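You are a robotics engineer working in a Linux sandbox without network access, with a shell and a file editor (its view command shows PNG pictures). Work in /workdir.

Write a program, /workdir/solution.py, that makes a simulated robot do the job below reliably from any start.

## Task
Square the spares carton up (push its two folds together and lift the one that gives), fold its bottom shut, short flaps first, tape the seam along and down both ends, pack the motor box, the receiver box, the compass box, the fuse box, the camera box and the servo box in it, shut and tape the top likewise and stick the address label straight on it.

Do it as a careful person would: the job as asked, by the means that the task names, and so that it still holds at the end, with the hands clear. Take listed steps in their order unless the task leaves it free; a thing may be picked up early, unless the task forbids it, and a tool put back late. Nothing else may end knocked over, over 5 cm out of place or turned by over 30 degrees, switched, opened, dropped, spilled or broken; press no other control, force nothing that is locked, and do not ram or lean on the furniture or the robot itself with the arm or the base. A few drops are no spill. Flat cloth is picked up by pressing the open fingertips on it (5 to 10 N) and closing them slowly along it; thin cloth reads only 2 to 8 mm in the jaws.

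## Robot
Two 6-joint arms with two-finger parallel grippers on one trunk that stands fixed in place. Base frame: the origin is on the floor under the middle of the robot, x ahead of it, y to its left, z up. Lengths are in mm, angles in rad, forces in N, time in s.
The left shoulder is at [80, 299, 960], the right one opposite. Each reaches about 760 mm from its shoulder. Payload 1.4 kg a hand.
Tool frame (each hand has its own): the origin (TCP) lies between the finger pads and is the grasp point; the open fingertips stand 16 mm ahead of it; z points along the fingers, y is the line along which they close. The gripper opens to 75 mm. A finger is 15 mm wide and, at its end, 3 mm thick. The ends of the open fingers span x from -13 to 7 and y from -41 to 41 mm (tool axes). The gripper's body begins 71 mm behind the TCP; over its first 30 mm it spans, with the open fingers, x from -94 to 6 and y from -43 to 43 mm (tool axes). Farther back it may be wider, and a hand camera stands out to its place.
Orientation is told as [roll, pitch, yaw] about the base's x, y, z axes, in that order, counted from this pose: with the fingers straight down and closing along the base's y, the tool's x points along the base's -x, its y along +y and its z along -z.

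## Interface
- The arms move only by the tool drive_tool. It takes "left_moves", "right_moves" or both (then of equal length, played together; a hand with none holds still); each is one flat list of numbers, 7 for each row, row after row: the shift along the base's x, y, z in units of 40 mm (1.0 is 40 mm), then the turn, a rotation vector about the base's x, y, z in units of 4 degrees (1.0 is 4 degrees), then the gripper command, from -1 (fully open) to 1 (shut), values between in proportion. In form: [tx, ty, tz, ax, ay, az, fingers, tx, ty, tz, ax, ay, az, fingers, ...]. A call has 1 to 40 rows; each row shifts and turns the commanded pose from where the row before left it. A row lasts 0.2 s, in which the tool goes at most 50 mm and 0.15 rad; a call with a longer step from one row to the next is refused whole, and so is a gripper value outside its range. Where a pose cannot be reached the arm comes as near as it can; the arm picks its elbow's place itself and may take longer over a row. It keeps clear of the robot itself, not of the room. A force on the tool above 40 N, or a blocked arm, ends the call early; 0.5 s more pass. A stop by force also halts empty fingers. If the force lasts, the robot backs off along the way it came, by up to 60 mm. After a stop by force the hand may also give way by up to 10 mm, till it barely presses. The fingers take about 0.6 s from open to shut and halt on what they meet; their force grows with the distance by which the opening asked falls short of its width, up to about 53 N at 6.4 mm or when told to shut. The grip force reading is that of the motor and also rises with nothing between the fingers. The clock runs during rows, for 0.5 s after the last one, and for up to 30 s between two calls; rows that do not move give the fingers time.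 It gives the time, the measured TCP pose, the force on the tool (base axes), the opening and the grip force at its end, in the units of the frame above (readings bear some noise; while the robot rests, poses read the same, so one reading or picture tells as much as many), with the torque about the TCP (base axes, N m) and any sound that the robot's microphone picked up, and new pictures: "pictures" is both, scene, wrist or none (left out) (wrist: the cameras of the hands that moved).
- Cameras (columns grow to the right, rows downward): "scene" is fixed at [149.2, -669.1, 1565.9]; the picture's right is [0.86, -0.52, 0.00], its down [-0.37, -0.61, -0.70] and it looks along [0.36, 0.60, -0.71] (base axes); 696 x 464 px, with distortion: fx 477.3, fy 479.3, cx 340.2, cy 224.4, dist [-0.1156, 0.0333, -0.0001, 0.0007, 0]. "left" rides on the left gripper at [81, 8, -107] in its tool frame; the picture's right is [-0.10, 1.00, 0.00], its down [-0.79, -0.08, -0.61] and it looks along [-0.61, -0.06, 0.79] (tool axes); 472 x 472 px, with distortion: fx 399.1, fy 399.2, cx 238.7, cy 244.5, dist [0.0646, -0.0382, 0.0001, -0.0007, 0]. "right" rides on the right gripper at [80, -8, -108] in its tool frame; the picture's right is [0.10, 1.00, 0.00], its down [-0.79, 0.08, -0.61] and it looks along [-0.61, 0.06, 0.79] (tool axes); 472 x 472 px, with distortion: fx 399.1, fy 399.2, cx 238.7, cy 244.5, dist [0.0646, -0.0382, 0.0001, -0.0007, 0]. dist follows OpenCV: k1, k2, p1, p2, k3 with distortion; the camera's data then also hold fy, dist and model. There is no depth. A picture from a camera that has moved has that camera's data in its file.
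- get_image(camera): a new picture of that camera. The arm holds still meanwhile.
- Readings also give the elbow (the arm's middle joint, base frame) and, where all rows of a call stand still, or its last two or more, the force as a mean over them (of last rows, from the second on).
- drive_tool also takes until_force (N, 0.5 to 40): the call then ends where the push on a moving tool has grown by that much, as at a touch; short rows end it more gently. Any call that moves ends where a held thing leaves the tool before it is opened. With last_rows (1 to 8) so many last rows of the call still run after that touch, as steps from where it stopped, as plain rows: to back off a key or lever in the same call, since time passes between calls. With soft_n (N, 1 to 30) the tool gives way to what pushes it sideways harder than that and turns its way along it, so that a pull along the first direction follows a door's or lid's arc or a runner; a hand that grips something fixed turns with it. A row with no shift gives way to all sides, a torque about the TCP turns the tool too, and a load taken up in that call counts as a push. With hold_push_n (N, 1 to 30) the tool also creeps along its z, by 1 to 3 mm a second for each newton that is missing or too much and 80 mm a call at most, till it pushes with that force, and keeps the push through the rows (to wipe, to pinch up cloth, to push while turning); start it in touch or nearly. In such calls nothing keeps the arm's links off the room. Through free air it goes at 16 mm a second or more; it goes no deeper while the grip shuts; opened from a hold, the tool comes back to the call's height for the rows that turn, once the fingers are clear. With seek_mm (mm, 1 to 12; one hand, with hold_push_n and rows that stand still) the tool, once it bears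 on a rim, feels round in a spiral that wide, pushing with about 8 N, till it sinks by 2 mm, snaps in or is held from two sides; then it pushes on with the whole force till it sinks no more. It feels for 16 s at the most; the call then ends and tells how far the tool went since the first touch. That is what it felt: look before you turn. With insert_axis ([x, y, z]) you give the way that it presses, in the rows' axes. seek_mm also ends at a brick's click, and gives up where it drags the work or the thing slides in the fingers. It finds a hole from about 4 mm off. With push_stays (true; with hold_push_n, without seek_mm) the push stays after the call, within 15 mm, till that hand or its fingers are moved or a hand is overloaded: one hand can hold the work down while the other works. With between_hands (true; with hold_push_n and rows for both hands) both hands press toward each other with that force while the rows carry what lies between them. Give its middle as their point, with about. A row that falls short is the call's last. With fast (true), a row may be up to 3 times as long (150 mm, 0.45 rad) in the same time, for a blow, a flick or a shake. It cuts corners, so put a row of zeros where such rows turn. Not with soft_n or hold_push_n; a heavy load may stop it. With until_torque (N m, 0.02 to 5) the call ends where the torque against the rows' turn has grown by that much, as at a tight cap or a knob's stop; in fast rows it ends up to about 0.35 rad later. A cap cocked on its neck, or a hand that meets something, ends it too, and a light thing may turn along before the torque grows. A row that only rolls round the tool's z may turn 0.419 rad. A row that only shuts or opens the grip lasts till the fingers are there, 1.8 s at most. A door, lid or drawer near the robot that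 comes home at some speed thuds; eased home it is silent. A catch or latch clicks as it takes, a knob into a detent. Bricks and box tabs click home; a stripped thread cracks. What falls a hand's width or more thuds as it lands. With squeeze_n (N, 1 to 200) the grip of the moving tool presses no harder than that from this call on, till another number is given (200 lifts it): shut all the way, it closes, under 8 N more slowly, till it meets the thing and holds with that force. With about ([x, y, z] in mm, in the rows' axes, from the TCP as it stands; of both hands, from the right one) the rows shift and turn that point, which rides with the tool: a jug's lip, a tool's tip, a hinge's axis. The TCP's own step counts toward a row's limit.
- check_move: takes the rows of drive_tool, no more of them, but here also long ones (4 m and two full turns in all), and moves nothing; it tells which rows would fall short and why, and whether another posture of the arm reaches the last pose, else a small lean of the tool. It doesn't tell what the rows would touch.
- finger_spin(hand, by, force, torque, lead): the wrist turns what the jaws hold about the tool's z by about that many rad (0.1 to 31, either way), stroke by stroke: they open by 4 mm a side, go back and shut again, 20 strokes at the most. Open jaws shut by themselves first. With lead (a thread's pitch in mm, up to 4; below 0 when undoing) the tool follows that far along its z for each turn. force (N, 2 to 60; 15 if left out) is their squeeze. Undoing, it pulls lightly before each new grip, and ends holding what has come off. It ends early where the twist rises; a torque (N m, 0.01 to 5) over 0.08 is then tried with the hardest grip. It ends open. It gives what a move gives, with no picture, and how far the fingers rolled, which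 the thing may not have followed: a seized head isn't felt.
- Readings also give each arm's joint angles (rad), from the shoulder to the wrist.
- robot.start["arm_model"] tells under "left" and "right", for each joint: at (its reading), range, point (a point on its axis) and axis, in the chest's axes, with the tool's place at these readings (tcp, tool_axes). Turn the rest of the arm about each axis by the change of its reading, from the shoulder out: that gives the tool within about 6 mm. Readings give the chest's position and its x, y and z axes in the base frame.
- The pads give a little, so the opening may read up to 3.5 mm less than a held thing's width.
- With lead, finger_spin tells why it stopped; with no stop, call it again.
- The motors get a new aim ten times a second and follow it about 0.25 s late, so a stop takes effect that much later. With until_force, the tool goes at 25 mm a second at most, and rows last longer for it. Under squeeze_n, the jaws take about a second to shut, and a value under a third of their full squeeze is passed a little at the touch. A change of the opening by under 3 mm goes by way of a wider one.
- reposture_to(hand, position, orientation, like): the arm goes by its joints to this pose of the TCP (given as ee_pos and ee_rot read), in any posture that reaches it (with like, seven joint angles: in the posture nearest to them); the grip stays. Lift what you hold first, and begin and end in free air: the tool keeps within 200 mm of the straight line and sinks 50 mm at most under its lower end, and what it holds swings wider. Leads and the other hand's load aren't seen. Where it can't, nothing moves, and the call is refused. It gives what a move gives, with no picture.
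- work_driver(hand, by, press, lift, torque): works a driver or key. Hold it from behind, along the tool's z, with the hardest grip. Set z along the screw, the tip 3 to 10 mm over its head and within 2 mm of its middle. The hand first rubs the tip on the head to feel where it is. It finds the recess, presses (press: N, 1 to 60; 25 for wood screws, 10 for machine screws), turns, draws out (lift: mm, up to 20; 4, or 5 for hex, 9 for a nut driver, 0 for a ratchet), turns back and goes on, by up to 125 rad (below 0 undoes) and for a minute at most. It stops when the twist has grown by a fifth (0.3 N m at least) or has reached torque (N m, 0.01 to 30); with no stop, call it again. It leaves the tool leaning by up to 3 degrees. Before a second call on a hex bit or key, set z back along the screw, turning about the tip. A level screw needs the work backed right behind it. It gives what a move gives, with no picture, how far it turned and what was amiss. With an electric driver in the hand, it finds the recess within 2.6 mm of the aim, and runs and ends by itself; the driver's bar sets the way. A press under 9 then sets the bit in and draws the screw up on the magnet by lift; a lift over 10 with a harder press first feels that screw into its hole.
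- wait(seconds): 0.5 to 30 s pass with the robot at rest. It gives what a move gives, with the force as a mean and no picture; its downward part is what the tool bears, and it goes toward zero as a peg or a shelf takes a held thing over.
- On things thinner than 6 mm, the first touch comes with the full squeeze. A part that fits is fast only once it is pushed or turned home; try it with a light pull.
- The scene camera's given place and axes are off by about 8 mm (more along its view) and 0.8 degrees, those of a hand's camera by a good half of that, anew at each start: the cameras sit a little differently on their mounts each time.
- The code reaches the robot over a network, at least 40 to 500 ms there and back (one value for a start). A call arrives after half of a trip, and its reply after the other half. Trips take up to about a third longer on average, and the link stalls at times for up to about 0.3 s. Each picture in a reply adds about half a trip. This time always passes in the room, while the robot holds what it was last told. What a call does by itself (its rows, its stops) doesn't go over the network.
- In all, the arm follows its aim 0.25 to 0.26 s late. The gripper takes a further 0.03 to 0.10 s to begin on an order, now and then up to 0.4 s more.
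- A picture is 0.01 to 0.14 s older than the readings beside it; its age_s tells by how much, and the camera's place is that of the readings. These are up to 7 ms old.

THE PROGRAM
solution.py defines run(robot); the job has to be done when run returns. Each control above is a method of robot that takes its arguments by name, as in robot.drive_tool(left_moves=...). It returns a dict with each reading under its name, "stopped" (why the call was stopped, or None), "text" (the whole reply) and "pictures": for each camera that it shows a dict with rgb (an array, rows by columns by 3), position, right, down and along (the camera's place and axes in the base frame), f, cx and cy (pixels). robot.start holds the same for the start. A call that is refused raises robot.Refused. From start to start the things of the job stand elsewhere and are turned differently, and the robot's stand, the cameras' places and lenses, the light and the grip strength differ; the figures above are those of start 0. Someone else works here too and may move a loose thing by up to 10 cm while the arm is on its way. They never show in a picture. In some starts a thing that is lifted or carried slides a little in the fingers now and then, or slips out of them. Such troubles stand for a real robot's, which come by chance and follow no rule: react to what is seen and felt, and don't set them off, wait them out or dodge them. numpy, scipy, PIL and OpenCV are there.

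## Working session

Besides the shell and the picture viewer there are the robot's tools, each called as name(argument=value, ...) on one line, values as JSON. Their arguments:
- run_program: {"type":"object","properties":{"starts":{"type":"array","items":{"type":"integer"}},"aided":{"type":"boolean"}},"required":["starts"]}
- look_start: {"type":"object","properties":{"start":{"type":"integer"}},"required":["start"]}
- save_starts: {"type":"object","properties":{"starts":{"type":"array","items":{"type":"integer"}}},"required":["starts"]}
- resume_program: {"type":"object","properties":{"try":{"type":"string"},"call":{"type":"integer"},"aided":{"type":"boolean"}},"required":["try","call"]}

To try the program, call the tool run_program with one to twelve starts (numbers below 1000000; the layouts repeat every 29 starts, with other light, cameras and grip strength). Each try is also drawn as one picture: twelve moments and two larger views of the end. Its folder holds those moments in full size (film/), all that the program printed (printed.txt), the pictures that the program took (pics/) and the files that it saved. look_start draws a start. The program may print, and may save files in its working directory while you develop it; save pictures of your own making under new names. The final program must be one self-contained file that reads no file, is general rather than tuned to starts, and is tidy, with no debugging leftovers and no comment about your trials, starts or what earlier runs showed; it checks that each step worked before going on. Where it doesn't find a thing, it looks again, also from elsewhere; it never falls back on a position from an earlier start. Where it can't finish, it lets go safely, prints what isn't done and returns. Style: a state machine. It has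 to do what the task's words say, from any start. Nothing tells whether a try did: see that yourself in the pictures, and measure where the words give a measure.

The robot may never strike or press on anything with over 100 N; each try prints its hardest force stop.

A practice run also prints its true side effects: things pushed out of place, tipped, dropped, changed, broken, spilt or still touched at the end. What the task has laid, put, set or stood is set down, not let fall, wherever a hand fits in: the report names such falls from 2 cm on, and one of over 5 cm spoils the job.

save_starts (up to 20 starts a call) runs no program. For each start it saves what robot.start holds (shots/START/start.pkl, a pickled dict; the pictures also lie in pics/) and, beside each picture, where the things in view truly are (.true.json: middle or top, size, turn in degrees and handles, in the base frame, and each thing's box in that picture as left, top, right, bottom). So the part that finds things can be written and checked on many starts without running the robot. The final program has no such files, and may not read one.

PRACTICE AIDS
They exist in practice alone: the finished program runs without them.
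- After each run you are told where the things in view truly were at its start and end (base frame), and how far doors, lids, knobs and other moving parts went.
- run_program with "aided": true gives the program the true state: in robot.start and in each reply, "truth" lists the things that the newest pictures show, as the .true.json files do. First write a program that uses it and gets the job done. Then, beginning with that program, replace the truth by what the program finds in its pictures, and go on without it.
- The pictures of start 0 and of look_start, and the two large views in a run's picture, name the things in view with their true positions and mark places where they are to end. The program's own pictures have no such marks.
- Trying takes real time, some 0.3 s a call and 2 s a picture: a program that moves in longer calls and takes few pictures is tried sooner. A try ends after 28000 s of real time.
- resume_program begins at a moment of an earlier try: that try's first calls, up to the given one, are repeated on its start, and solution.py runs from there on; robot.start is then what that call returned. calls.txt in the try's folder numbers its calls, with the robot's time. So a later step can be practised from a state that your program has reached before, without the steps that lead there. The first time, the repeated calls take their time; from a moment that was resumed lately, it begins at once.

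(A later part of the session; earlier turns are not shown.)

View /workdir/v/a.png

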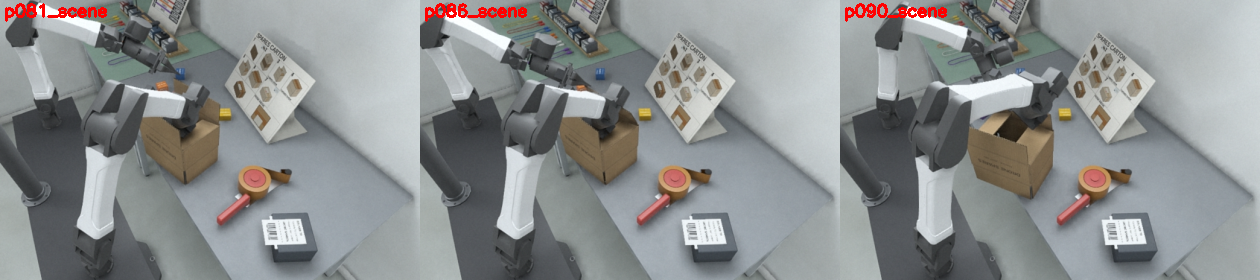

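```bash
cd /workdir; ls; ls dev src runs; wc -l src/* dev/*.py solution.py
```

```text
dev
pics
runs
shots
solution.py
src
start0
v
dev:
__pycache__
base.py
cart.py
dry.py
dv.py
fitk.py
gun.py
kin.py
lg
mont.py
t1.py
t2.py
t3.py
x1.py

runs:
003_start0
004_start0
005_start0
006_start0
007_start0
008_start0
009_start0
010_start0
011_start0
012_start0
013_start0
014_start0
015_start0
016_start0
017_start0
018_start0
019_start0
020_start0

src:
__pycache__
a_core.py
b_things.py
      0 src/__pycache__
    387 src/a_core.py
     36 src/b_things.py
    200 dev/base.py
     31 dev/cart.py
      8 dev/dry.py
     70 dev/dv.py
     20 dev/fitk.py
     27 dev/gun.py
     35 dev/kin.py
     15 dev/mont.py
     22 dev/t1.py
     14 dev/t2.py
     25 dev/t3.py
     26 dev/x1.py
     38 solution.py
    954 totalwc: src/__pycache__: Is a directory
```

```bash
cd /workdir; cat src/a_core.py
```

```text
"""Erects, packs, tapes and labels the spares carton with two soft arms. Lengths in mm, forces in N."""
from dataclasses import dataclass, field, replace

import cv2
import numpy as np
from numpy import cos, sin, radians as rad
from numpy.linalg import norm
from scipy.ndimage import map_coordinates
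from scipy.optimize import least_squares
from scipy.spatial.transform import Rotation

# ---------------------------------------------------------------- geometry

X, Y, Z = np.eye(3)
SIDE = {'left': 1.0, 'right': -1.0}
OTHER = {'left': 'right', 'right': 'left'}
TABLE = 740.0


class Trouble(Exception):
    """A step did not work out."""


def vec(*values):
    return np.array(values, float)


def unit(v):
    return np.asarray(v, float) / norm(v)


def turn(rotvec):
    return Rotation.from_rotvec(rotvec).as_matrix()


def turn_of(matrix):
    return Rotation.from_matrix(matrix).as_rotvec()


def heading(degrees):
    return vec(cos(rad(degrees)), sin(rad(degrees)), 0)


def bearing(v):
    return np.degrees(np.arctan2(v[1], v[0]))


def wrap(degrees, period=360):
    return (degrees + period / 2) % period - period / 2


def swing(start, toward, degrees):
    """The direction `start` turned by so many degrees toward the perpendicular direction `toward`."""
    return start * cos(rad(degrees)) + toward * sin(rad(degrees))


def frame(z, x):
    z = unit(z)
    x = unit(x - z * (x @ z))
    return np.column_stack([x, np.cross(z, x), z])


def about(axis, angles):
    """Rotation matrices about a coordinate axis, for an array of angles."""
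    i, j = (axis + 1) % 3, (axis + 2) % 3
    out = np.zeros(np.shape(angles) + (3, 3))
    out[..., axis, axis] = 1
    out[..., i, i] = out[..., j, j] = cos(angles)
    out[..., j, i] = sin(angles)
    out[..., i, j] = -sin(angles)
    return out


@dataclass
class Block:
    """A cuboid: its middle, its axes as columns and its half sizes."""
    middle: np.ndarray
    axes: np.ndarray
    half: np.ndarray

    def distance(self, points):
        over = abs((points - self.middle) @ self.axes) - self.half
        return norm(np.maximum(over, 0), axis=-1) + np.minimum(over.max(-1), 0)


# ---------------------------------------------------------------- the arms

JOINT_LOW = vec(-2.55, -1.536, 0.035, -1.536, -1.536, -2.059)
JOINT_HIGH = vec(2.55, 2.059, 3.054, 1.536, 1.536, 2.059)
STIFFNESS = vec(80, 80, 80, 10, 10, 10) * 1000
FLANGE = np.array([[0, 0, 1], [0, 1, 0], [-1, 0, 0.]])
FINGERS_DOWN = np.diag([-1.0, 1.0, -1.0])
TIP = vec(-3, 0, 16)
PLINTH = Block(vec(-60, 0, 800), np.eye(3), vec(195, 420, 95))
FINGER_BALLS = [(x, y, z, r) for z, y, r, xs in [(12, 1, 4, (-9, 3)), (-4, 2, 6, (-16, -7, 1)), (-22, 4, 8, (-25, -13, -1)),
                                                 (-42, 7, 11, (-38, -21, -4)), (-63, 13, 14, (-80, -55, -31, -7))] for x in xs]


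def links(side, q):
    """Places and axes of the shoulder, elbow, both wrist joints and the tool, for one or many postures."""
    q = np.moveaxis(np.asarray(q, float), -1, 0)
    base = about(2, q[0])
    upper = base @ about(1, q[1])
    fore = upper @ about(1, q[2] - np.pi / 2)
    wrist = fore @ about(1, q[3])
    hand = wrist @ about(2, q[4]) @ about(0, q[5])
    axes = [upper, fore, wrist, hand, hand @ FLANGE]
    places = [vec(60, 300 * SIDE[side], 960) + base @ vec(20, 0, 0)]
    for matrix, step in zip(axes, [(0, 0, 264), (245, 0, 60), (74, 0, 0), (166.35, 0, -44)]):
        places.append(places[-1] + matrix @ vec(*step))
    return places, axes


def tool_pose(side, q):
    places, axes = links(side, q)
    return places[-1], axes[-1]


def posture(side, place, axes):
    """The joint angles for a tool pose, and the margin to the arm's limits (below zero: out of reach)."""
    w = place - 166.35 * axes[:, 2] - 44 * axes[:, 0] - vec(60, 300 * SIDE[side], 960)
    yaw = np.arctan2(w[1], w[0])
    m = about(2, -yaw) @ axes @ FLANGE.T
    pitch = (np.arctan2(-m[2, 0], m[0, 0]) + 2) % (2 * np.pi) - 2
    r, z = np.hypot(w[0], w[1]) - 20 - 74 * cos(pitch), w[2] + 74 * sin(pitch)
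    upper, fore, reach = 264.0, np.hypot(245, 60), np.hypot(r, z)
    bend = np.arccos(np.clip((reach ** 2 - upper ** 2 - fore ** 2) / (2 * upper * fore), -1, 1))
    shoulder = np.arctan2(r, z) - np.arctan2(fore * sin(bend), upper + fore * cos(bend))
    elbow = bend + np.arctan2(60, 245)
    q = vec(yaw, shoulder, elbow, pitch - shoulder - elbow + np.pi / 2,
            np.arcsin(np.clip(m[1, 0], -1, 1)), np.arctan2(-m[1, 2], m[1, 1]))
    return q, min((q - JOINT_LOW).min(), (JOINT_HIGH - q).min(), (upper + fore - reach - 4) / 100)


def joint_torques(side, q, point, force):
    """What the joints must give for a force that is exerted at a point of the tool frame."""
    places, axes = links(side, q)
    pivots = np.array([vec(60, 300 * SIDE[side], 960), *places[:4], places[3]])
    shafts = np.array([Z, *[axes[0][:, 1]] * 3, axes[2][:, 2], axes[3][:, 0]])
    return np.cross(shafts, places[-1] + axes[-1] @ point - pivots) @ force


def arm_balls(side, q, opening, extra=()):
    """Balls (middles, radii) that cover the arm, and what it holds, in each of the postures q."""
    hand = [(x, s * (opening / 2 + y), z, r) for x, y, z, r in FINGER_BALLS for s in (1, -1)]
    hand += [(x, y, -85, 16) for x in (-78, -44, -10) for y in (-28, 28)]
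    hand += [(-44, 0, z, 31) for z in (-110, -145, -180)]
    hand += [(x, 8 * SIDE[side], -112, r) for x, r in [(5, 7), (25, 7), (45, 7), (65, 7), (86, 18)]]
    groups = [[(0, 0, z, r) for z, r in [(0, 52), (90, 34), (140, 34), (190, 34), (264, 52)]],
              [(x, 0, 60, r) for x, r in [(35, 42), (95, 30), (140, 30), (185, 30), (245, 44)]],
              [(40, 0, 45, 30), (74, 0, 65, 36)], [], hand + list(extra)]
    groups = [np.reshape(group, (-1, 4)) for group in groups]
    middles = [place[:, None] + group[:, :3] @ matrix.swapaxes(1, 2)
               for place, matrix, group in zip(*links(side, np.atleast_2d(q)), groups)]
    return np.concatenate(middles, 1), np.concatenate(groups)[:, 3]


@dataclass
class Aim:
    """Where a tool is to be, how far it is open, and the force that it is to exert at a point of its frame."""
    place: np.ndarray
    axes: np.ndarray
    opening: float = 0.0
    force: np.ndarray = field(default_factory=lambda: np.zeros(3))
    point: np.ndarray = field(default_factory=lambda: TIP)

    @staticmethod
    def at(spot, axes, opening=0.0, force=(0, 0, 0), point=TIP):
        return Aim(spot - axes @ point, axes, opening, vec(*force), point)

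    @property
    def spot(self):
        return self.place + self.axes @ self.point

    def shifted(self, by):
        return replace(self, place=self.place + by, force=np.zeros(3))

    def backed(self, distance):
        return self.shifted(-distance * self.axes[:, 2])

    def opened(self, opening):
        return replace(self, opening=opening)

    def pushing(self, force):
        return replace(self, force=force)

    def toward(self, goal, share):
        axes = turn(turn_of(goal.axes @ self.axes.T) * share) @ self.axes
        start = self.place + self.axes @ goal.point
        return Aim.at(start + (goal.spot - start) * share, axes, goal.opening,
                      self.force + (goal.force - self.force) * share, goal.point)


@dataclass
class Load:
    """What a hand holds: its weight, its centre of mass and balls that cover it, in the tool frame."""
    weight: float = 0.0
    middle: np.ndarray = field(default_factory=lambda: np.zeros(3))
    balls: tuple = ()


class Arm:
    """One arm: its readings, what it was last told, and how far its true joints lie from the readings."""

    def __init__(self, side, reply):
        self.side = side
        self.offsets = np.zeros(6)
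        self.load = Load()
        self.read(reply)
        self.adopt_reading()

    def read(self, reply):
        a, s = reply[self.side + '_joint angles'], -SIDE[self.side]
        self.joints = vec(s * a[0], a[1], a[3], a[4], -s * (a[5] - np.pi / 2), s * a[6])
        self.read_pose = (vec(*reply[self.side + '_ee_pos']),
                          Rotation.from_euler('xyz', reply[self.side + '_ee_rot']).as_matrix() @ FINGERS_DOWN)
        self.force = vec(*reply[self.side + '_ft_force'])
        self.width = reply[self.side + '_width']
        self.squeeze = reply[self.side + '_grip_force']

    def adopt_reading(self):
        self.told = self.read_pose
        self.aim = self.now()

    def now(self):
        return self.aim_of(self.joints + self.offsets, 0.0 if self.squeeze > 3 else self.width)

    def aim_of(self, q, opening):
        return Aim(*tool_pose(self.side, q), opening)

    def posture(self, aim):
        return posture(self.side, aim.place, aim.axes)[0]

    def motors(self, aim):
        """The joint command with which the soft arm rests at the aim, and its margin to the limits."""
        q, margin = posture(self.side, aim.place, aim.axes)
        give = np.zeros(6)
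        for point, force in [(aim.point, aim.force), (self.load.middle, self.load.weight * Z)]:
            if force.any():
                give += joint_torques(self.side, q, point, force) / STIFFNESS
        q = q - self.offsets + give
        return q, min(margin, (q - JOINT_LOW).min(), (JOINT_HIGH - q).min(), q[2] - 0.45)

    def margin(self, *aims):
        return min(self.motors(aim)[1] for aim in aims)

    def eased(self, aim, most=45, margin=0.04):
        """The aim, pitched about its spot by as little as brings it within reach."""
        axis = np.cross(Z, heading(np.degrees(self.posture(aim)[0])))
        for degrees in sorted(range(-most, most + 1), key=abs):
            tried = Aim.at(aim.spot, turn(axis * rad(degrees)) @ aim.axes, aim.opening, aim.force, aim.point)
            if self.margin(tried) >= margin:
                return tried
        return aim

    def balls(self, q, opening):
        return arm_balls(self.side, q, opening, self.load.balls)


class Mover:
    """Drives both arms along straight lines or along planned ways round the things on the table."""

    def __init__(self, robot):
        self.robot = robot
        self.arms = {side: Arm(side, robot.start) for side in SIDE}
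        self.left, self.right = self.arms['left'], self.arms['right']
        self.random = np.random.default_rng(0)
        self.heard = ''

    def obstacles(self):
        return [PLINTH]

    def send(self, **arguments):
        reply = self.robot.drive_tool(**arguments)
        for arm in self.arms.values():
            arm.read(reply)
        self.heard += reply['text']
        return reply

    def play(self, rows, **options):
        """Sends rows of aims (one dict by side for each row), forty to a call."""
        for first in range(0, len(rows), 40):
            moves = {}
            for row in rows[first:first + 40]:
                for side, aim in row.items():
                    arm = self.arms[side]
                    q = np.clip(arm.motors(aim)[0], JOINT_LOW + vec(0, 0, 0.4, 0, 0, 0) + 0.005, JOINT_HIGH - 0.005)
                    place, axes = tool_pose(side, q)
                    step = [*(place - arm.told[0]) / 40, *turn_of(axes @ arm.told[1].T) / rad(4), 1 - aim.opening / 37.5]
                    moves.setdefault(side + '_moves', []).extend(map(float, step))
                    arm.told, arm.aim = (place, axes), aim
            reply = self.send(**moves, **options)
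            if reply['stopped'] or 'out of reach' in reply['text']:
                for side in rows[0]:
                    self.arms[side].adopt_reading()
                raise Trouble('a move ended early: ' + str(reply['stopped'] or 'out of reach'))

    def rows_for(self, side, start, goal, speed):
        """How many rows a hand needs from one aim to the next, as a real number."""
        arm = self.arms[side]
        places, axes = tool_pose(side, [arm.motors(start.toward(goal, share))[0] for share in np.linspace(0, 1, 5)])
        shift = norm(np.diff(places, axis=0), axis=1).max()
        angle = norm(turn_of(axes[1:] @ axes[:-1].swapaxes(1, 2)), axis=1).max()
        return 4 * max(shift / (speed * 0.2), angle / min(0.125, 0.04 + speed / 1800))

    def move(self, speed=120, rest=0, squeeze=None, **ways):
        """Moves hands straight from aim to aim; two ways of equal length keep in step at every aim."""
        ways = {side: [self.arms[side].aim, *(way if isinstance(way, list) else [way])] for side, way in ways.items()}
        costs = {side: np.array([self.rows_for(side, a, b, speed) + 1e-3 for a, b in zip(way, way[1:])])
                 for side, way in ways.items()}
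        if len({len(way) for way in ways.values()}) == 1:
            costs = dict.fromkeys(ways, np.max(list(costs.values()), 0))
        count = int(max(cost.sum() for cost in costs.values())) + 1
        rows = [{} for _ in range(count)]
        for side, way in ways.items():
            marks = np.r_[0, np.cumsum(costs[side])]
            for row, t in zip(rows, np.interp(np.arange(1, count + 1) / count, marks / marks[-1], range(len(way)))):
                i = min(int(t), len(way) - 2)
                row[side] = way[i].toward(way[i + 1], t - i)
        self.play(rows + rows[-1:] * rest, **({'squeeze_n': squeeze} if squeeze else {}))

    def fingers(self, side, opening, rest=2):
        self.move(rest=rest, **{side: self.arms[side].aim.opened(opening)})

    def gaps(self, side, q, opening, blocks, other=None):
        """For each posture and each ball of an arm, its distance from the table, the blocks and the other arm."""
        middles, radii = self.arms[side].balls(q, opening)
        gap = middles[..., 2] - TABLE
        for block in blocks:
            gap = np.minimum(gap, block.distance(middles))
        partner = self.arms[OTHER[side]]
        other = other or partner.aim
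        theirs, sizes = partner.balls(partner.posture(other), other.opening)
        squares = (middles ** 2).sum(-1)[..., None] - 2 * middles @ theirs[0].T + (theirs[0] ** 2).sum(-1)
        return (np.minimum(gap, (np.sqrt(abs(squares)) - sizes - 12).min(-1)) - radii)[:, 1:]

    def clearance(self, side, aim, blocks=None, other=None):
        blocks = self.obstacles() if blocks is None else blocks
        return self.gaps(side, self.arms[side].posture(aim), aim.opening, blocks, other).min()

    def plan(self, side, goal, room=28.0):
        """A way in joint space to the goal that keeps clear of everything known: two random trees, then short cuts."""
        arm, blocks = self.arms[side], self.obstacles()
        low, high = np.maximum(JOINT_LOW + 0.1, vec(-1.4, -0.7, 0.7, -9, -9, -9)), np.minimum(JOINT_HIGH - 0.1, vec(1.4, 1.3, 9, 9, 9, 9))
        ends = np.array([arm.posture(arm.aim), arm.posture(goal)])
        scale = vec(450, 450, 400, 260, 200, 130 + 120 * (arm.load.weight > 2))
        at_ends = self.gaps(side, ends, goal.opening, blocks)

        def free(a, b):
            q = np.linspace(a, b, int(norm((b - a) * scale) / 14) + 2)
            from_ends = norm((q[:, None] - ends) * scale, axis=-1)
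            needed = np.minimum(room, (at_ends - 1.5 + 0.12 * from_ends[..., None]).min(1))
            return all((self.gaps(side, q[k::3], goal.opening, blocks) >= needed[k::3]).all() for k in range(min(3, len(q))))

        way = list(ends) if free(*ends) else None
        trees = [[[ends[0]]], [[ends[1]]]]
        for attempt in range(1500 if way is None else 0):
            centre = ends[0] + (ends[1] - ends[0]) * self.random.choice([0, 1, self.random.random()])
            spread = self.random.uniform(15, 90 + attempt / 2)
            q = np.clip(centre + spread * (self.random.normal(size=6) - vec(0, 0.6, 0.4, 0, 0, 0)) / scale, low, high)
            reached = []
            for tree in trees:
                branch = min(tree, key=lambda path: norm((path[-1] - q) * scale))
                if free(branch[-1], q):
                    tree.append(branch + [q])
                    reached.append(branch)
            if len(reached) == 2:
                way = reached[0] + [q] + reached[1][::-1]
                break
        if way is None:
            raise Trouble(f'no free way for the {side} arm')
        for _ in range(40):
            if len(way) > 2:
                i, j = sorted(self.random.choice(len(way) - 1, 2, replace=False))
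                a, b = (way[k] + (way[k + 1] - way[k]) * self.random.choice([end, self.random.random()]) for k, end in [(i, 0), (j, 1)])
                if free(a, b):
                    way = way[:i + 1] + [a, b] + way[j + 1:]
                    way = way[:1] + [q for before, q in zip(way, way[1:]) if norm(q - before) > 1e-9]
        steps = [q for a, b in zip(way, way[1:]) for q in np.linspace(a, b, int(norm((b - a) * scale) / 45) + 2)[1:]]
        return [arm.aim_of(q, goal.opening) for q in steps[:-1]] + [goal]

    def travel(self, **goals):
        """Takes the hands through free air to their goals, one after the other."""
        for side, goal in goals.items():
            if self.arms[side].margin(goal) < 0:
                raise Trouble(f'a place is out of reach of the {side} arm')
            self.move(speed=200, **{side: self.plan(side, goal)})
```

```bash
cd /workdir; cat src/b_things.py dev/dv.py dev/x1.py dev/cart.py dev/dry.py dev/lg solution.py
```

```text
from a_core import *  # build: skip


# ---------------------------------------------------------------- the things

WALLS = ('front', 'right', 'back', 'left')
FLAP, CARD = 80.0, 3.0


@dataclass
class Carton:
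    """The carton's middle, its axes (along the front wall, bottom to top, front to back) and its angles in degrees."""
    middle: np.ndarray
    axes: np.ndarray
    shear: float = 90.0
    flaps: dict = field(default_factory=dict)

    def wall(self, name):
        """Middle of a wall's inner face, its outward normal, its half length and its half height."""
        u, _, w = self.axes.T
        side, normal = swing(u, w, self.shear), swing(u, w, self.shear - 90)
        shift, out = {'front': (-80 * side, -w), 'back': (80 * side, w), 'left': (-110 * u, -normal), 'right': (110 * u, normal)}[name]
        return (self.middle + shift, out, *((110, 50.5) if name in ('front', 'back') else (80, 47)))

    def panels(self):
        """The walls by name and the flaps by (wall, end), where the end is -1 for the bottom and 1 for the top."""
        up, found = self.axes[:, 1], {}
        for name in WALLS:
            middle, out, length, height = self.wall(name)
            along = np.cross(up, out)
            found[name] = Block(middle + out * CARD / 2, np.column_stack([along, up, out]), vec(length, height, CARD / 2))
            for end in (-1, 1):
                reach = swing(up * end, -out, self.flaps.get((name, end), 0))
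                found[name, end] = Block(middle + out * CARD / 2 + up * end * height + reach * FLAP / 2,
                                         np.column_stack([along, reach, np.cross(along, reach)]), vec(length - 3, FLAP / 2, CARD / 2))
        return found
"""development wrapper: logging, truth, dry runs"""
import sys,os,glob,pickle,builtins,time
sys.path[:0]=['/workdir/src','/workdir/dev']
import numpy as np, cv2
np.set_printoptions(precision=2, suppress=True, linewidth=200)
from cart import true_carton
from base import print, Cam
from a_core import *
DRY='/runs/' not in os.getcwd()
I=lambda v:'['+' '.join(f'{x:.0f}' for x in v)+']'
class Dev:
    def boot(s,run=None):
        s.n=0; s.log=[]; s.truth={}; s.watch=[]; s.clock=s.robot.start['clock']; s.extra=None
        if run:
            L=pickle.load(open(glob.glob(f'/workdir/runs/{run}*/log.pkl')[0],'rb'))
            r=min([r for r in L if 'clock' in r],key=lambda r:abs(r['clock']-s.clock)+sum(norm(vec(*r[h+'_ee_pos'])-s.robot.start[h+'_ee_pos']) for h in SIDE)/3)
            s.n=r['n']; s.log=[x for x in L if x['n']<=s.n]; print('resumed',s.n,r['clock'],s.clock)
            for x in s.log:
                for t in x.get('truth') or []: s.truth[t['name'].replace('spares carton','C')]=dict(t,n=x['n'])
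            for h,a in s.arms.items():
                a.told=r['cmd'][h]
                if 'aim' in r: a.aim=Aim(**r['aim'][h]); a.load=Load(**r['load'][h]); a.offsets=r['offsets'][h]
                else: a.aim=Aim(*a.told,37.5*(1-r['grip'][h]))
            s.saved=r.get('saved')
        s.keep(s.robot.start)
        return s
    def keep(s,r):
        for t in r.get('truth') or []: s.truth[t['name'].replace('spares carton','C')]=dict(t,n=s.n)
        s.clock=r.get('clock',s.clock)
        if DRY: return
        s.log.append(dict({k:v for k,v in r.items() if k!='pictures'},n=s.n,cmd={h:a.told for h,a in s.arms.items()},aim={h:dict(vars(a.aim)) for h,a in s.arms.items()},load={h:dict(vars(a.load)) for h,a in s.arms.items()},offsets={h:a.offsets for h,a in s.arms.items()},
             joints={h:a.joints for h,a in s.arms.items()},widths={h:a.width for h,a in s.arms.items()},pictures={c:{k:v for k,v in P.items() if k!='rgb'} for c,P in (r.get('pictures') or {}).items()}))
        for c,P in (r.get('pictures') or {}).items(): cv2.imwrite(f'p{s.n:03d}_{c}.png',np.ascontiguousarray(P['rgb'][:,:,::-1]))
        pickle.dump(s.log,open('log.pkl','wb'))
    def angles(s):
        o=[]
        for k,t in s.truth.items():
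            if t['n']!=s.n: continue
            if 'now' in t:
                if 'wall' in k: o.append(f"th={180-t['now'] if 'back' in k else t['now']:.0f}")
                elif abs(t['now'])>2: o.append(''.join(w[0] for w in k.split()[1:3])+f"={t['now']:.0f}")
            elif k in s.watch: o.append(f"{k}:{I(t.get('centre',t.get('top')))} y{t['yaw']:.0f} t{t.get('tilt')}")
        return ' '.join(sorted(set(o)))
    def send(s,**a):
        r=super().send(**a); s.n+=1; s.keep(r)
        out=f"#{s.n} t={r['clock']:.0f}"
        for h,arm in s.arms.items():
            if h+'_moves' in a:
                now=arm.now(); sp=now.place+now.axes@arm.aim.point
                out+=f" {h[0].upper()}{I(sp)} e{I(sp-arm.aim.spot)} r{np.degrees(norm(turn_of(now.axes@arm.aim.axes.T))):.0f} F{I(arm.force+arm.load.weight*Z)} w{arm.width:.0f}"
        ex=[l for l in r['text'].split('\n') if not l.startswith(('clock','left_','right_','chest','left joints','right joints'))]
        if not DRY: print(out,'|',s.angles(),' '.join(ex)[:200],s.extra() if s.extra else '')
        return r
    def play(s,rows,**o):
        for h in rows[0]:
            m=[s.arms[h].margin(r[h]) for r in rows]; i=int(np.argmin(m))
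            if m[i]<0: print(f'  !! #{s.n+1} {h} limit {m[i]:.2f} row {i}/{len(rows)}',I(rows[i][h].spot),s.arms[h].motors(rows[i][h])[0])
            g=np.array([s.gaps(h,s.arms[h].posture(r[h]),r[h].opening,s.obstacles(),r.get(OTHER[h]))[0] for r in rows]); g[:,11:21]+=10
            i,j=np.unravel_index(g.argmin(),g.shape)
            if g[i,j]<2: print(f'  .. #{s.n+1} {h} gap {g[i,j]:.0f} row {i}/{len(rows)}',[n for n,k in [('upper',4),('fore',9),('wrist',11),('tip',21),('finger',33),('fbase',41),('body',47),('motor',50),('rod',54),('cam',55),('load',999)] if j<k][0],j)
        super().play(rows,**o)
    def pic(s,*cams):
        for c in cams:
            r=s.robot.get_image(camera=c); s.n+=1; s.keep(r)
            if not DRY: print(f'#{s.n} pic {c} |',s.angles())
        return r
    def true_carton(s,back=1):
        r=None if DRY else true_carton([t for t in s.truth.values() if t['n']>=s.n-back])
        if r: print('   carton',I(r[0]),'u',r[1][:,0],'v',r[1][:,1],'th',round(np.degrees(r[2])))
        return r
from dv import *
from b_things import *
GUN_BALLS=[(0,0,z,14) for z in (-14,14)]+[(-11,16,z,9) for z in (-18,0,18)]+[(-45,20,z,18) for z in (-14,12)]+[(-104+28*cos(a),59+28*sin(a),0,32) for a in np.arange(6)*np.pi/3]+[(x,33,0,19) for x in range(-170,-290,-22)]
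def grasp(th,gx,rev):
    return vec(gx,33,0),frame(swing(-Z,X,th),X if rev else -X)
def gun_load(gp,gR): return Load(4.6,gR.T@(vec(-122,42,0)-gp),[(*(gR.T@(vec(*b[:3])-gp)),b[3]) for b in GUN_BALLS])
class B(Dev,Mover):
    gun=[Block(vec(552,-271,769),turn(Z*rad(10)),vec(153,62,29))]
    def obstacles(s): return [PLINTH,*s.C.panels().values(),*s.gun,Block(vec(419,287,752),np.eye(3),vec(35,35,12)),Block(vec(545,-467,777),turn(Z*rad(-121)),vec(60,72,38))]
    def look(s,*c):
        s.pic('scene',*c); r=s.true_carton(len(c))
        if r: s.C=replace(s.C,middle=r[0],axes=r[1],shear=np.degrees(r[2]))
    def work(s):
        d=-s.C.axes[:,0]*vec(1,1,0); return s.C.middle+Z*50.5,d,np.cross(d,Z)
    def fetch(b):
        GR=turn(Z*rad(10)); Gp=vec(552,-271,769)+GR@vec(141,-50,0)
        gp,gR=grasp(20,-205,0); a=Aim(Gp+GR@gp-2*Z,GR@gR,60); b.travel(right=a.backed(70)); b.gun=[]
        b.move(right=a,speed=80); b.fingers('right',0,3); b.right.load=gun_load(gp,gR); a=a.opened(0)
        T=turn(Z*rad(65)); a2=Aim(a.place+vec(-70,-70,0),T@a.axes)
        b.move(right=[a.shifted(30*Z),a2.shifted(30*Z),a2],speed=80); b.right.load=Load(); b.move(right=a2); b.fingers('right',60); b.move(right=a2.opened(60).backed(70))
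        Gp,GR=a2.place+T@(Gp-a.place),T@GR; b.gun=[Block(Gp-GR@vec(141,-50,0),GR,vec(153,62,29))]
        gp,gR=grasp(20,-180,1); a=Aim(Gp+GR@gp-2*Z,GR@gR,60); b.travel(right=a.backed(70)); b.gun=[]
        b.move(right=a,speed=80); b.fingers('right',0,3); b.right.load=gun_load(gp,gR); b.move(right=a.opened(0).shifted(80*Z))
    def roller(b,s,z,be,F=(0,0)):
        o,d,f=b.work(); gp,gR=grasp(20,-181,1); gx=swing(-d,-Z,be); GR=np.c_[gx,np.cross(-f,gx),-f]
        return Aim.at(o+d*s+Z*z,GR@gR,0,d*F[0]+Z*F[1],-gR.T@gp)
from base import *
from scipy.optimize import least_squares
def parts(c,M,th):
    u,v,w=M.T; a=u*np.cos(th)+w*np.sin(th); n=u*np.sin(th)-w*np.cos(th)
    mid={'front':c-80*a-1.5*w,'back':c+80*a+1.5*w,'left':c-110*u-1.5*n,'right':c+110*u+1.5*n}; o={}
    for k,m in mid.items():
        o['C' if k=='front' else f'C {k} wall']=m; H=50.5 if k in('front','back') else 47
        o[f'C {k} top flap']=m+H*v; o[f'C {k} bottom flap']=m-H*v
    return o
def true_carton(things):
    T={t['name'].replace('spares carton','C'):t for t in things}
    obs={k:V(*t['pivot' if 'flap' in k else 'centre']) for k,t in T.items() if k=='C' or 'wall' in k or 'flap' in k}
    th=[rad(180-t['now'] if 'back' in k else t['now']) for k,t in T.items() if 'wall' in k]
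    if len(obs)<3: return None
    best=None
    for R0 in Rot.create_group('O').as_matrix()[::2]:
        def res(x):
            M=rotv(x[3:6])@R0; P=parts(x[:3],M,x[6]); r=[P[k]-p for k,p in obs.items()]+[[200*(x[6]-th[0]) if th else 2*(x[6]-1.57)]]
            for k,t in T.items():
                if 'wall' in k: r.append(60*(V(*t['axis'])+M[:,1]))
            return np.concatenate(r)
        f=least_squares(res,np.r_[np.mean(list(obs.values()),0),0,0,0,th[0] if th else 1.57],max_nfev=25)
        if best is None or f.cost<best[0]: best=(f.cost,f.x[:3],rotv(f.x[3:6])@R0,f.x[6])
        if f.cost<15: break
    return best[1:]
def look(b,pic=True):
    if pic: b.pic('scene')
    r=true_carton([t for t in b.truth.values() if t['n']>=b.n-(1 if pic else 0)])
    if r is None: print('   carton not seen'); return None
    c,M,th=r; print('   carton',c.round(0),'u',M[:,0],'v',M[:,1],'th',round(deg(th)))
    return r
import sys,os,glob,pickle,json,time
os.makedirs('/tmp/dry',exist_ok=True); os.chdir('/tmp/dry'); sys.path[:0]=['/workdir/dev','/workdir']
from base import Fake
if len(sys.argv)>2:
    L=pickle.load(open(glob.glob(f'/workdir/runs/{sys.argv[1]}*/log.pkl')[0],'rb')); st=[r for r in L if r['n']<=int(sys.argv[2]) and 'clock' in r][-1]; st=dict(st,pictures={})
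else: st=pickle.load(open(f'/workdir/shots/{sys.argv[1]}/start.pkl','rb')); st['truth']=json.load(open(f'/workdir/shots/{sys.argv[1]}/pics/000_scene.true.json'))['things']
import solution
f=Fake(st); t=time.time(); solution.run(f); print('clock',f.r['clock'],'cpu',round(time.time()-t,1))
#!/bin/bash
d=$(ls -d /workdir/runs/${1}* | tail -1); cut -c1-${2:-230} $d/log.txt | sed 's/[a-z]*fl=-\?[01] //g; s/bawa=[0-9]* //; s/riwa=[0-9]*//; s/  */ /g'
import sys; sys.path.insert(0,'/workdir/dev')
from x1 import *
def run(robot):
    b=B(robot).boot('018')
    u=heading(-74); b.C=C=Carton(vec(443,0,871),np.c_[u,-Z,np.cross(u,-Z)],88,{('left',-1):66,('right',-1):66})
    o,d,f=b.work()
    bad=lambda k,a: not DRY and b.truth[f'C {k} bottom flap']['now']<a
    hold=lambda z,F=0:b.right.eased(Aim.at(o+Z*z,frame(swing(swing(f,-Z,70),d,43),d),0,-Z*F,vec(-53,0,-25)))
    def near(a,off=4,F=0): return Aim.at(o-d*50-f*80+62*swing(Z,f,a)+off*swing(-f,Z,a),frame(swing(-Z,d,35)+f*np.interp(a,[45,90],[.3,0]),-d),0,-F*swing(-f,Z,a))
    def far(a,up=0,F=0):
        R=frame(swing(swing(f,-Z,np.interp(a,[45,90],[45,90])),-d,np.interp(a,[45,90],[45,35])),d)
        return Aim.at(o+d*80+f*82+np.interp(a,[0,45],[70,62])*swing(Z,-f,a)+np.interp(a,[0,45],[19,4])*swing(f,Z,a)+Z*up,R,0,-F*Z-f*(F>0)*a/15*cos(rad(a)))
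    b.travel(left=b.left.aim.shifted(d*60)); b.travel(right=hold(55)); C.flaps.update({('left',-1):120,('right',-1):120})
    b.move(right=[hold(20,2),hold(0,6)],speed=60); b.travel(left=far(0,25)); b.look()
    C.flaps['back',-1]=42
    b.move(left=[far(0),far(0,F=4)],speed=60)
    for a in (14,28,42): b.move(left=far(a,F=4),speed=60)
    b.look('left')
    if bad('back',25): return
    b.move(right=[hold(30),b.right.eased(hold(90).shifted(-d*70-f*20))],speed=80)
    C.flaps['back',-1]=90
    b.move(left=[far(a,F=a/12) for a in range(45,91,15)],speed=60); b.look()
    if bad('back',70): return
    o,d,f=b.work()
    b.travel(right=near(0,30)); C.flaps['front',-1]=90
    b.move(right=[near(a,F=a/14) for a in range(0,91,15)],speed=60); b.look()
    if bad('front',70): return
    b.move(left=replace(far(90,F=14),place=far(90).place-f*20,opening=44),rest=2,speed=60); b.look('left')
    b.move(right=[near(90),near(90,60)]); b.look('right')
    if bad('front',80): return
    b.fetch(); b.look()
    b.travel(right=b.roller(-155,-45,112))
    b.move(right=[b.roller(-126,-45,112),b.roller(-126,-45,112,(4,0))],speed=50); b.look()
    for z in (-25,-5): b.move(right=b.roller(-126,z,112,(4,0)),speed=50)
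    b.look('left')
    b.move(right=[b.roller(-122,11,112,(3,-3)),b.roller(-110,15,112,(0,-5))],speed=50)
    for s in (-80,-50,-20): b.move(right=b.roller(s,15,112,(0,-5)),speed=50)
    b.look('left')
```

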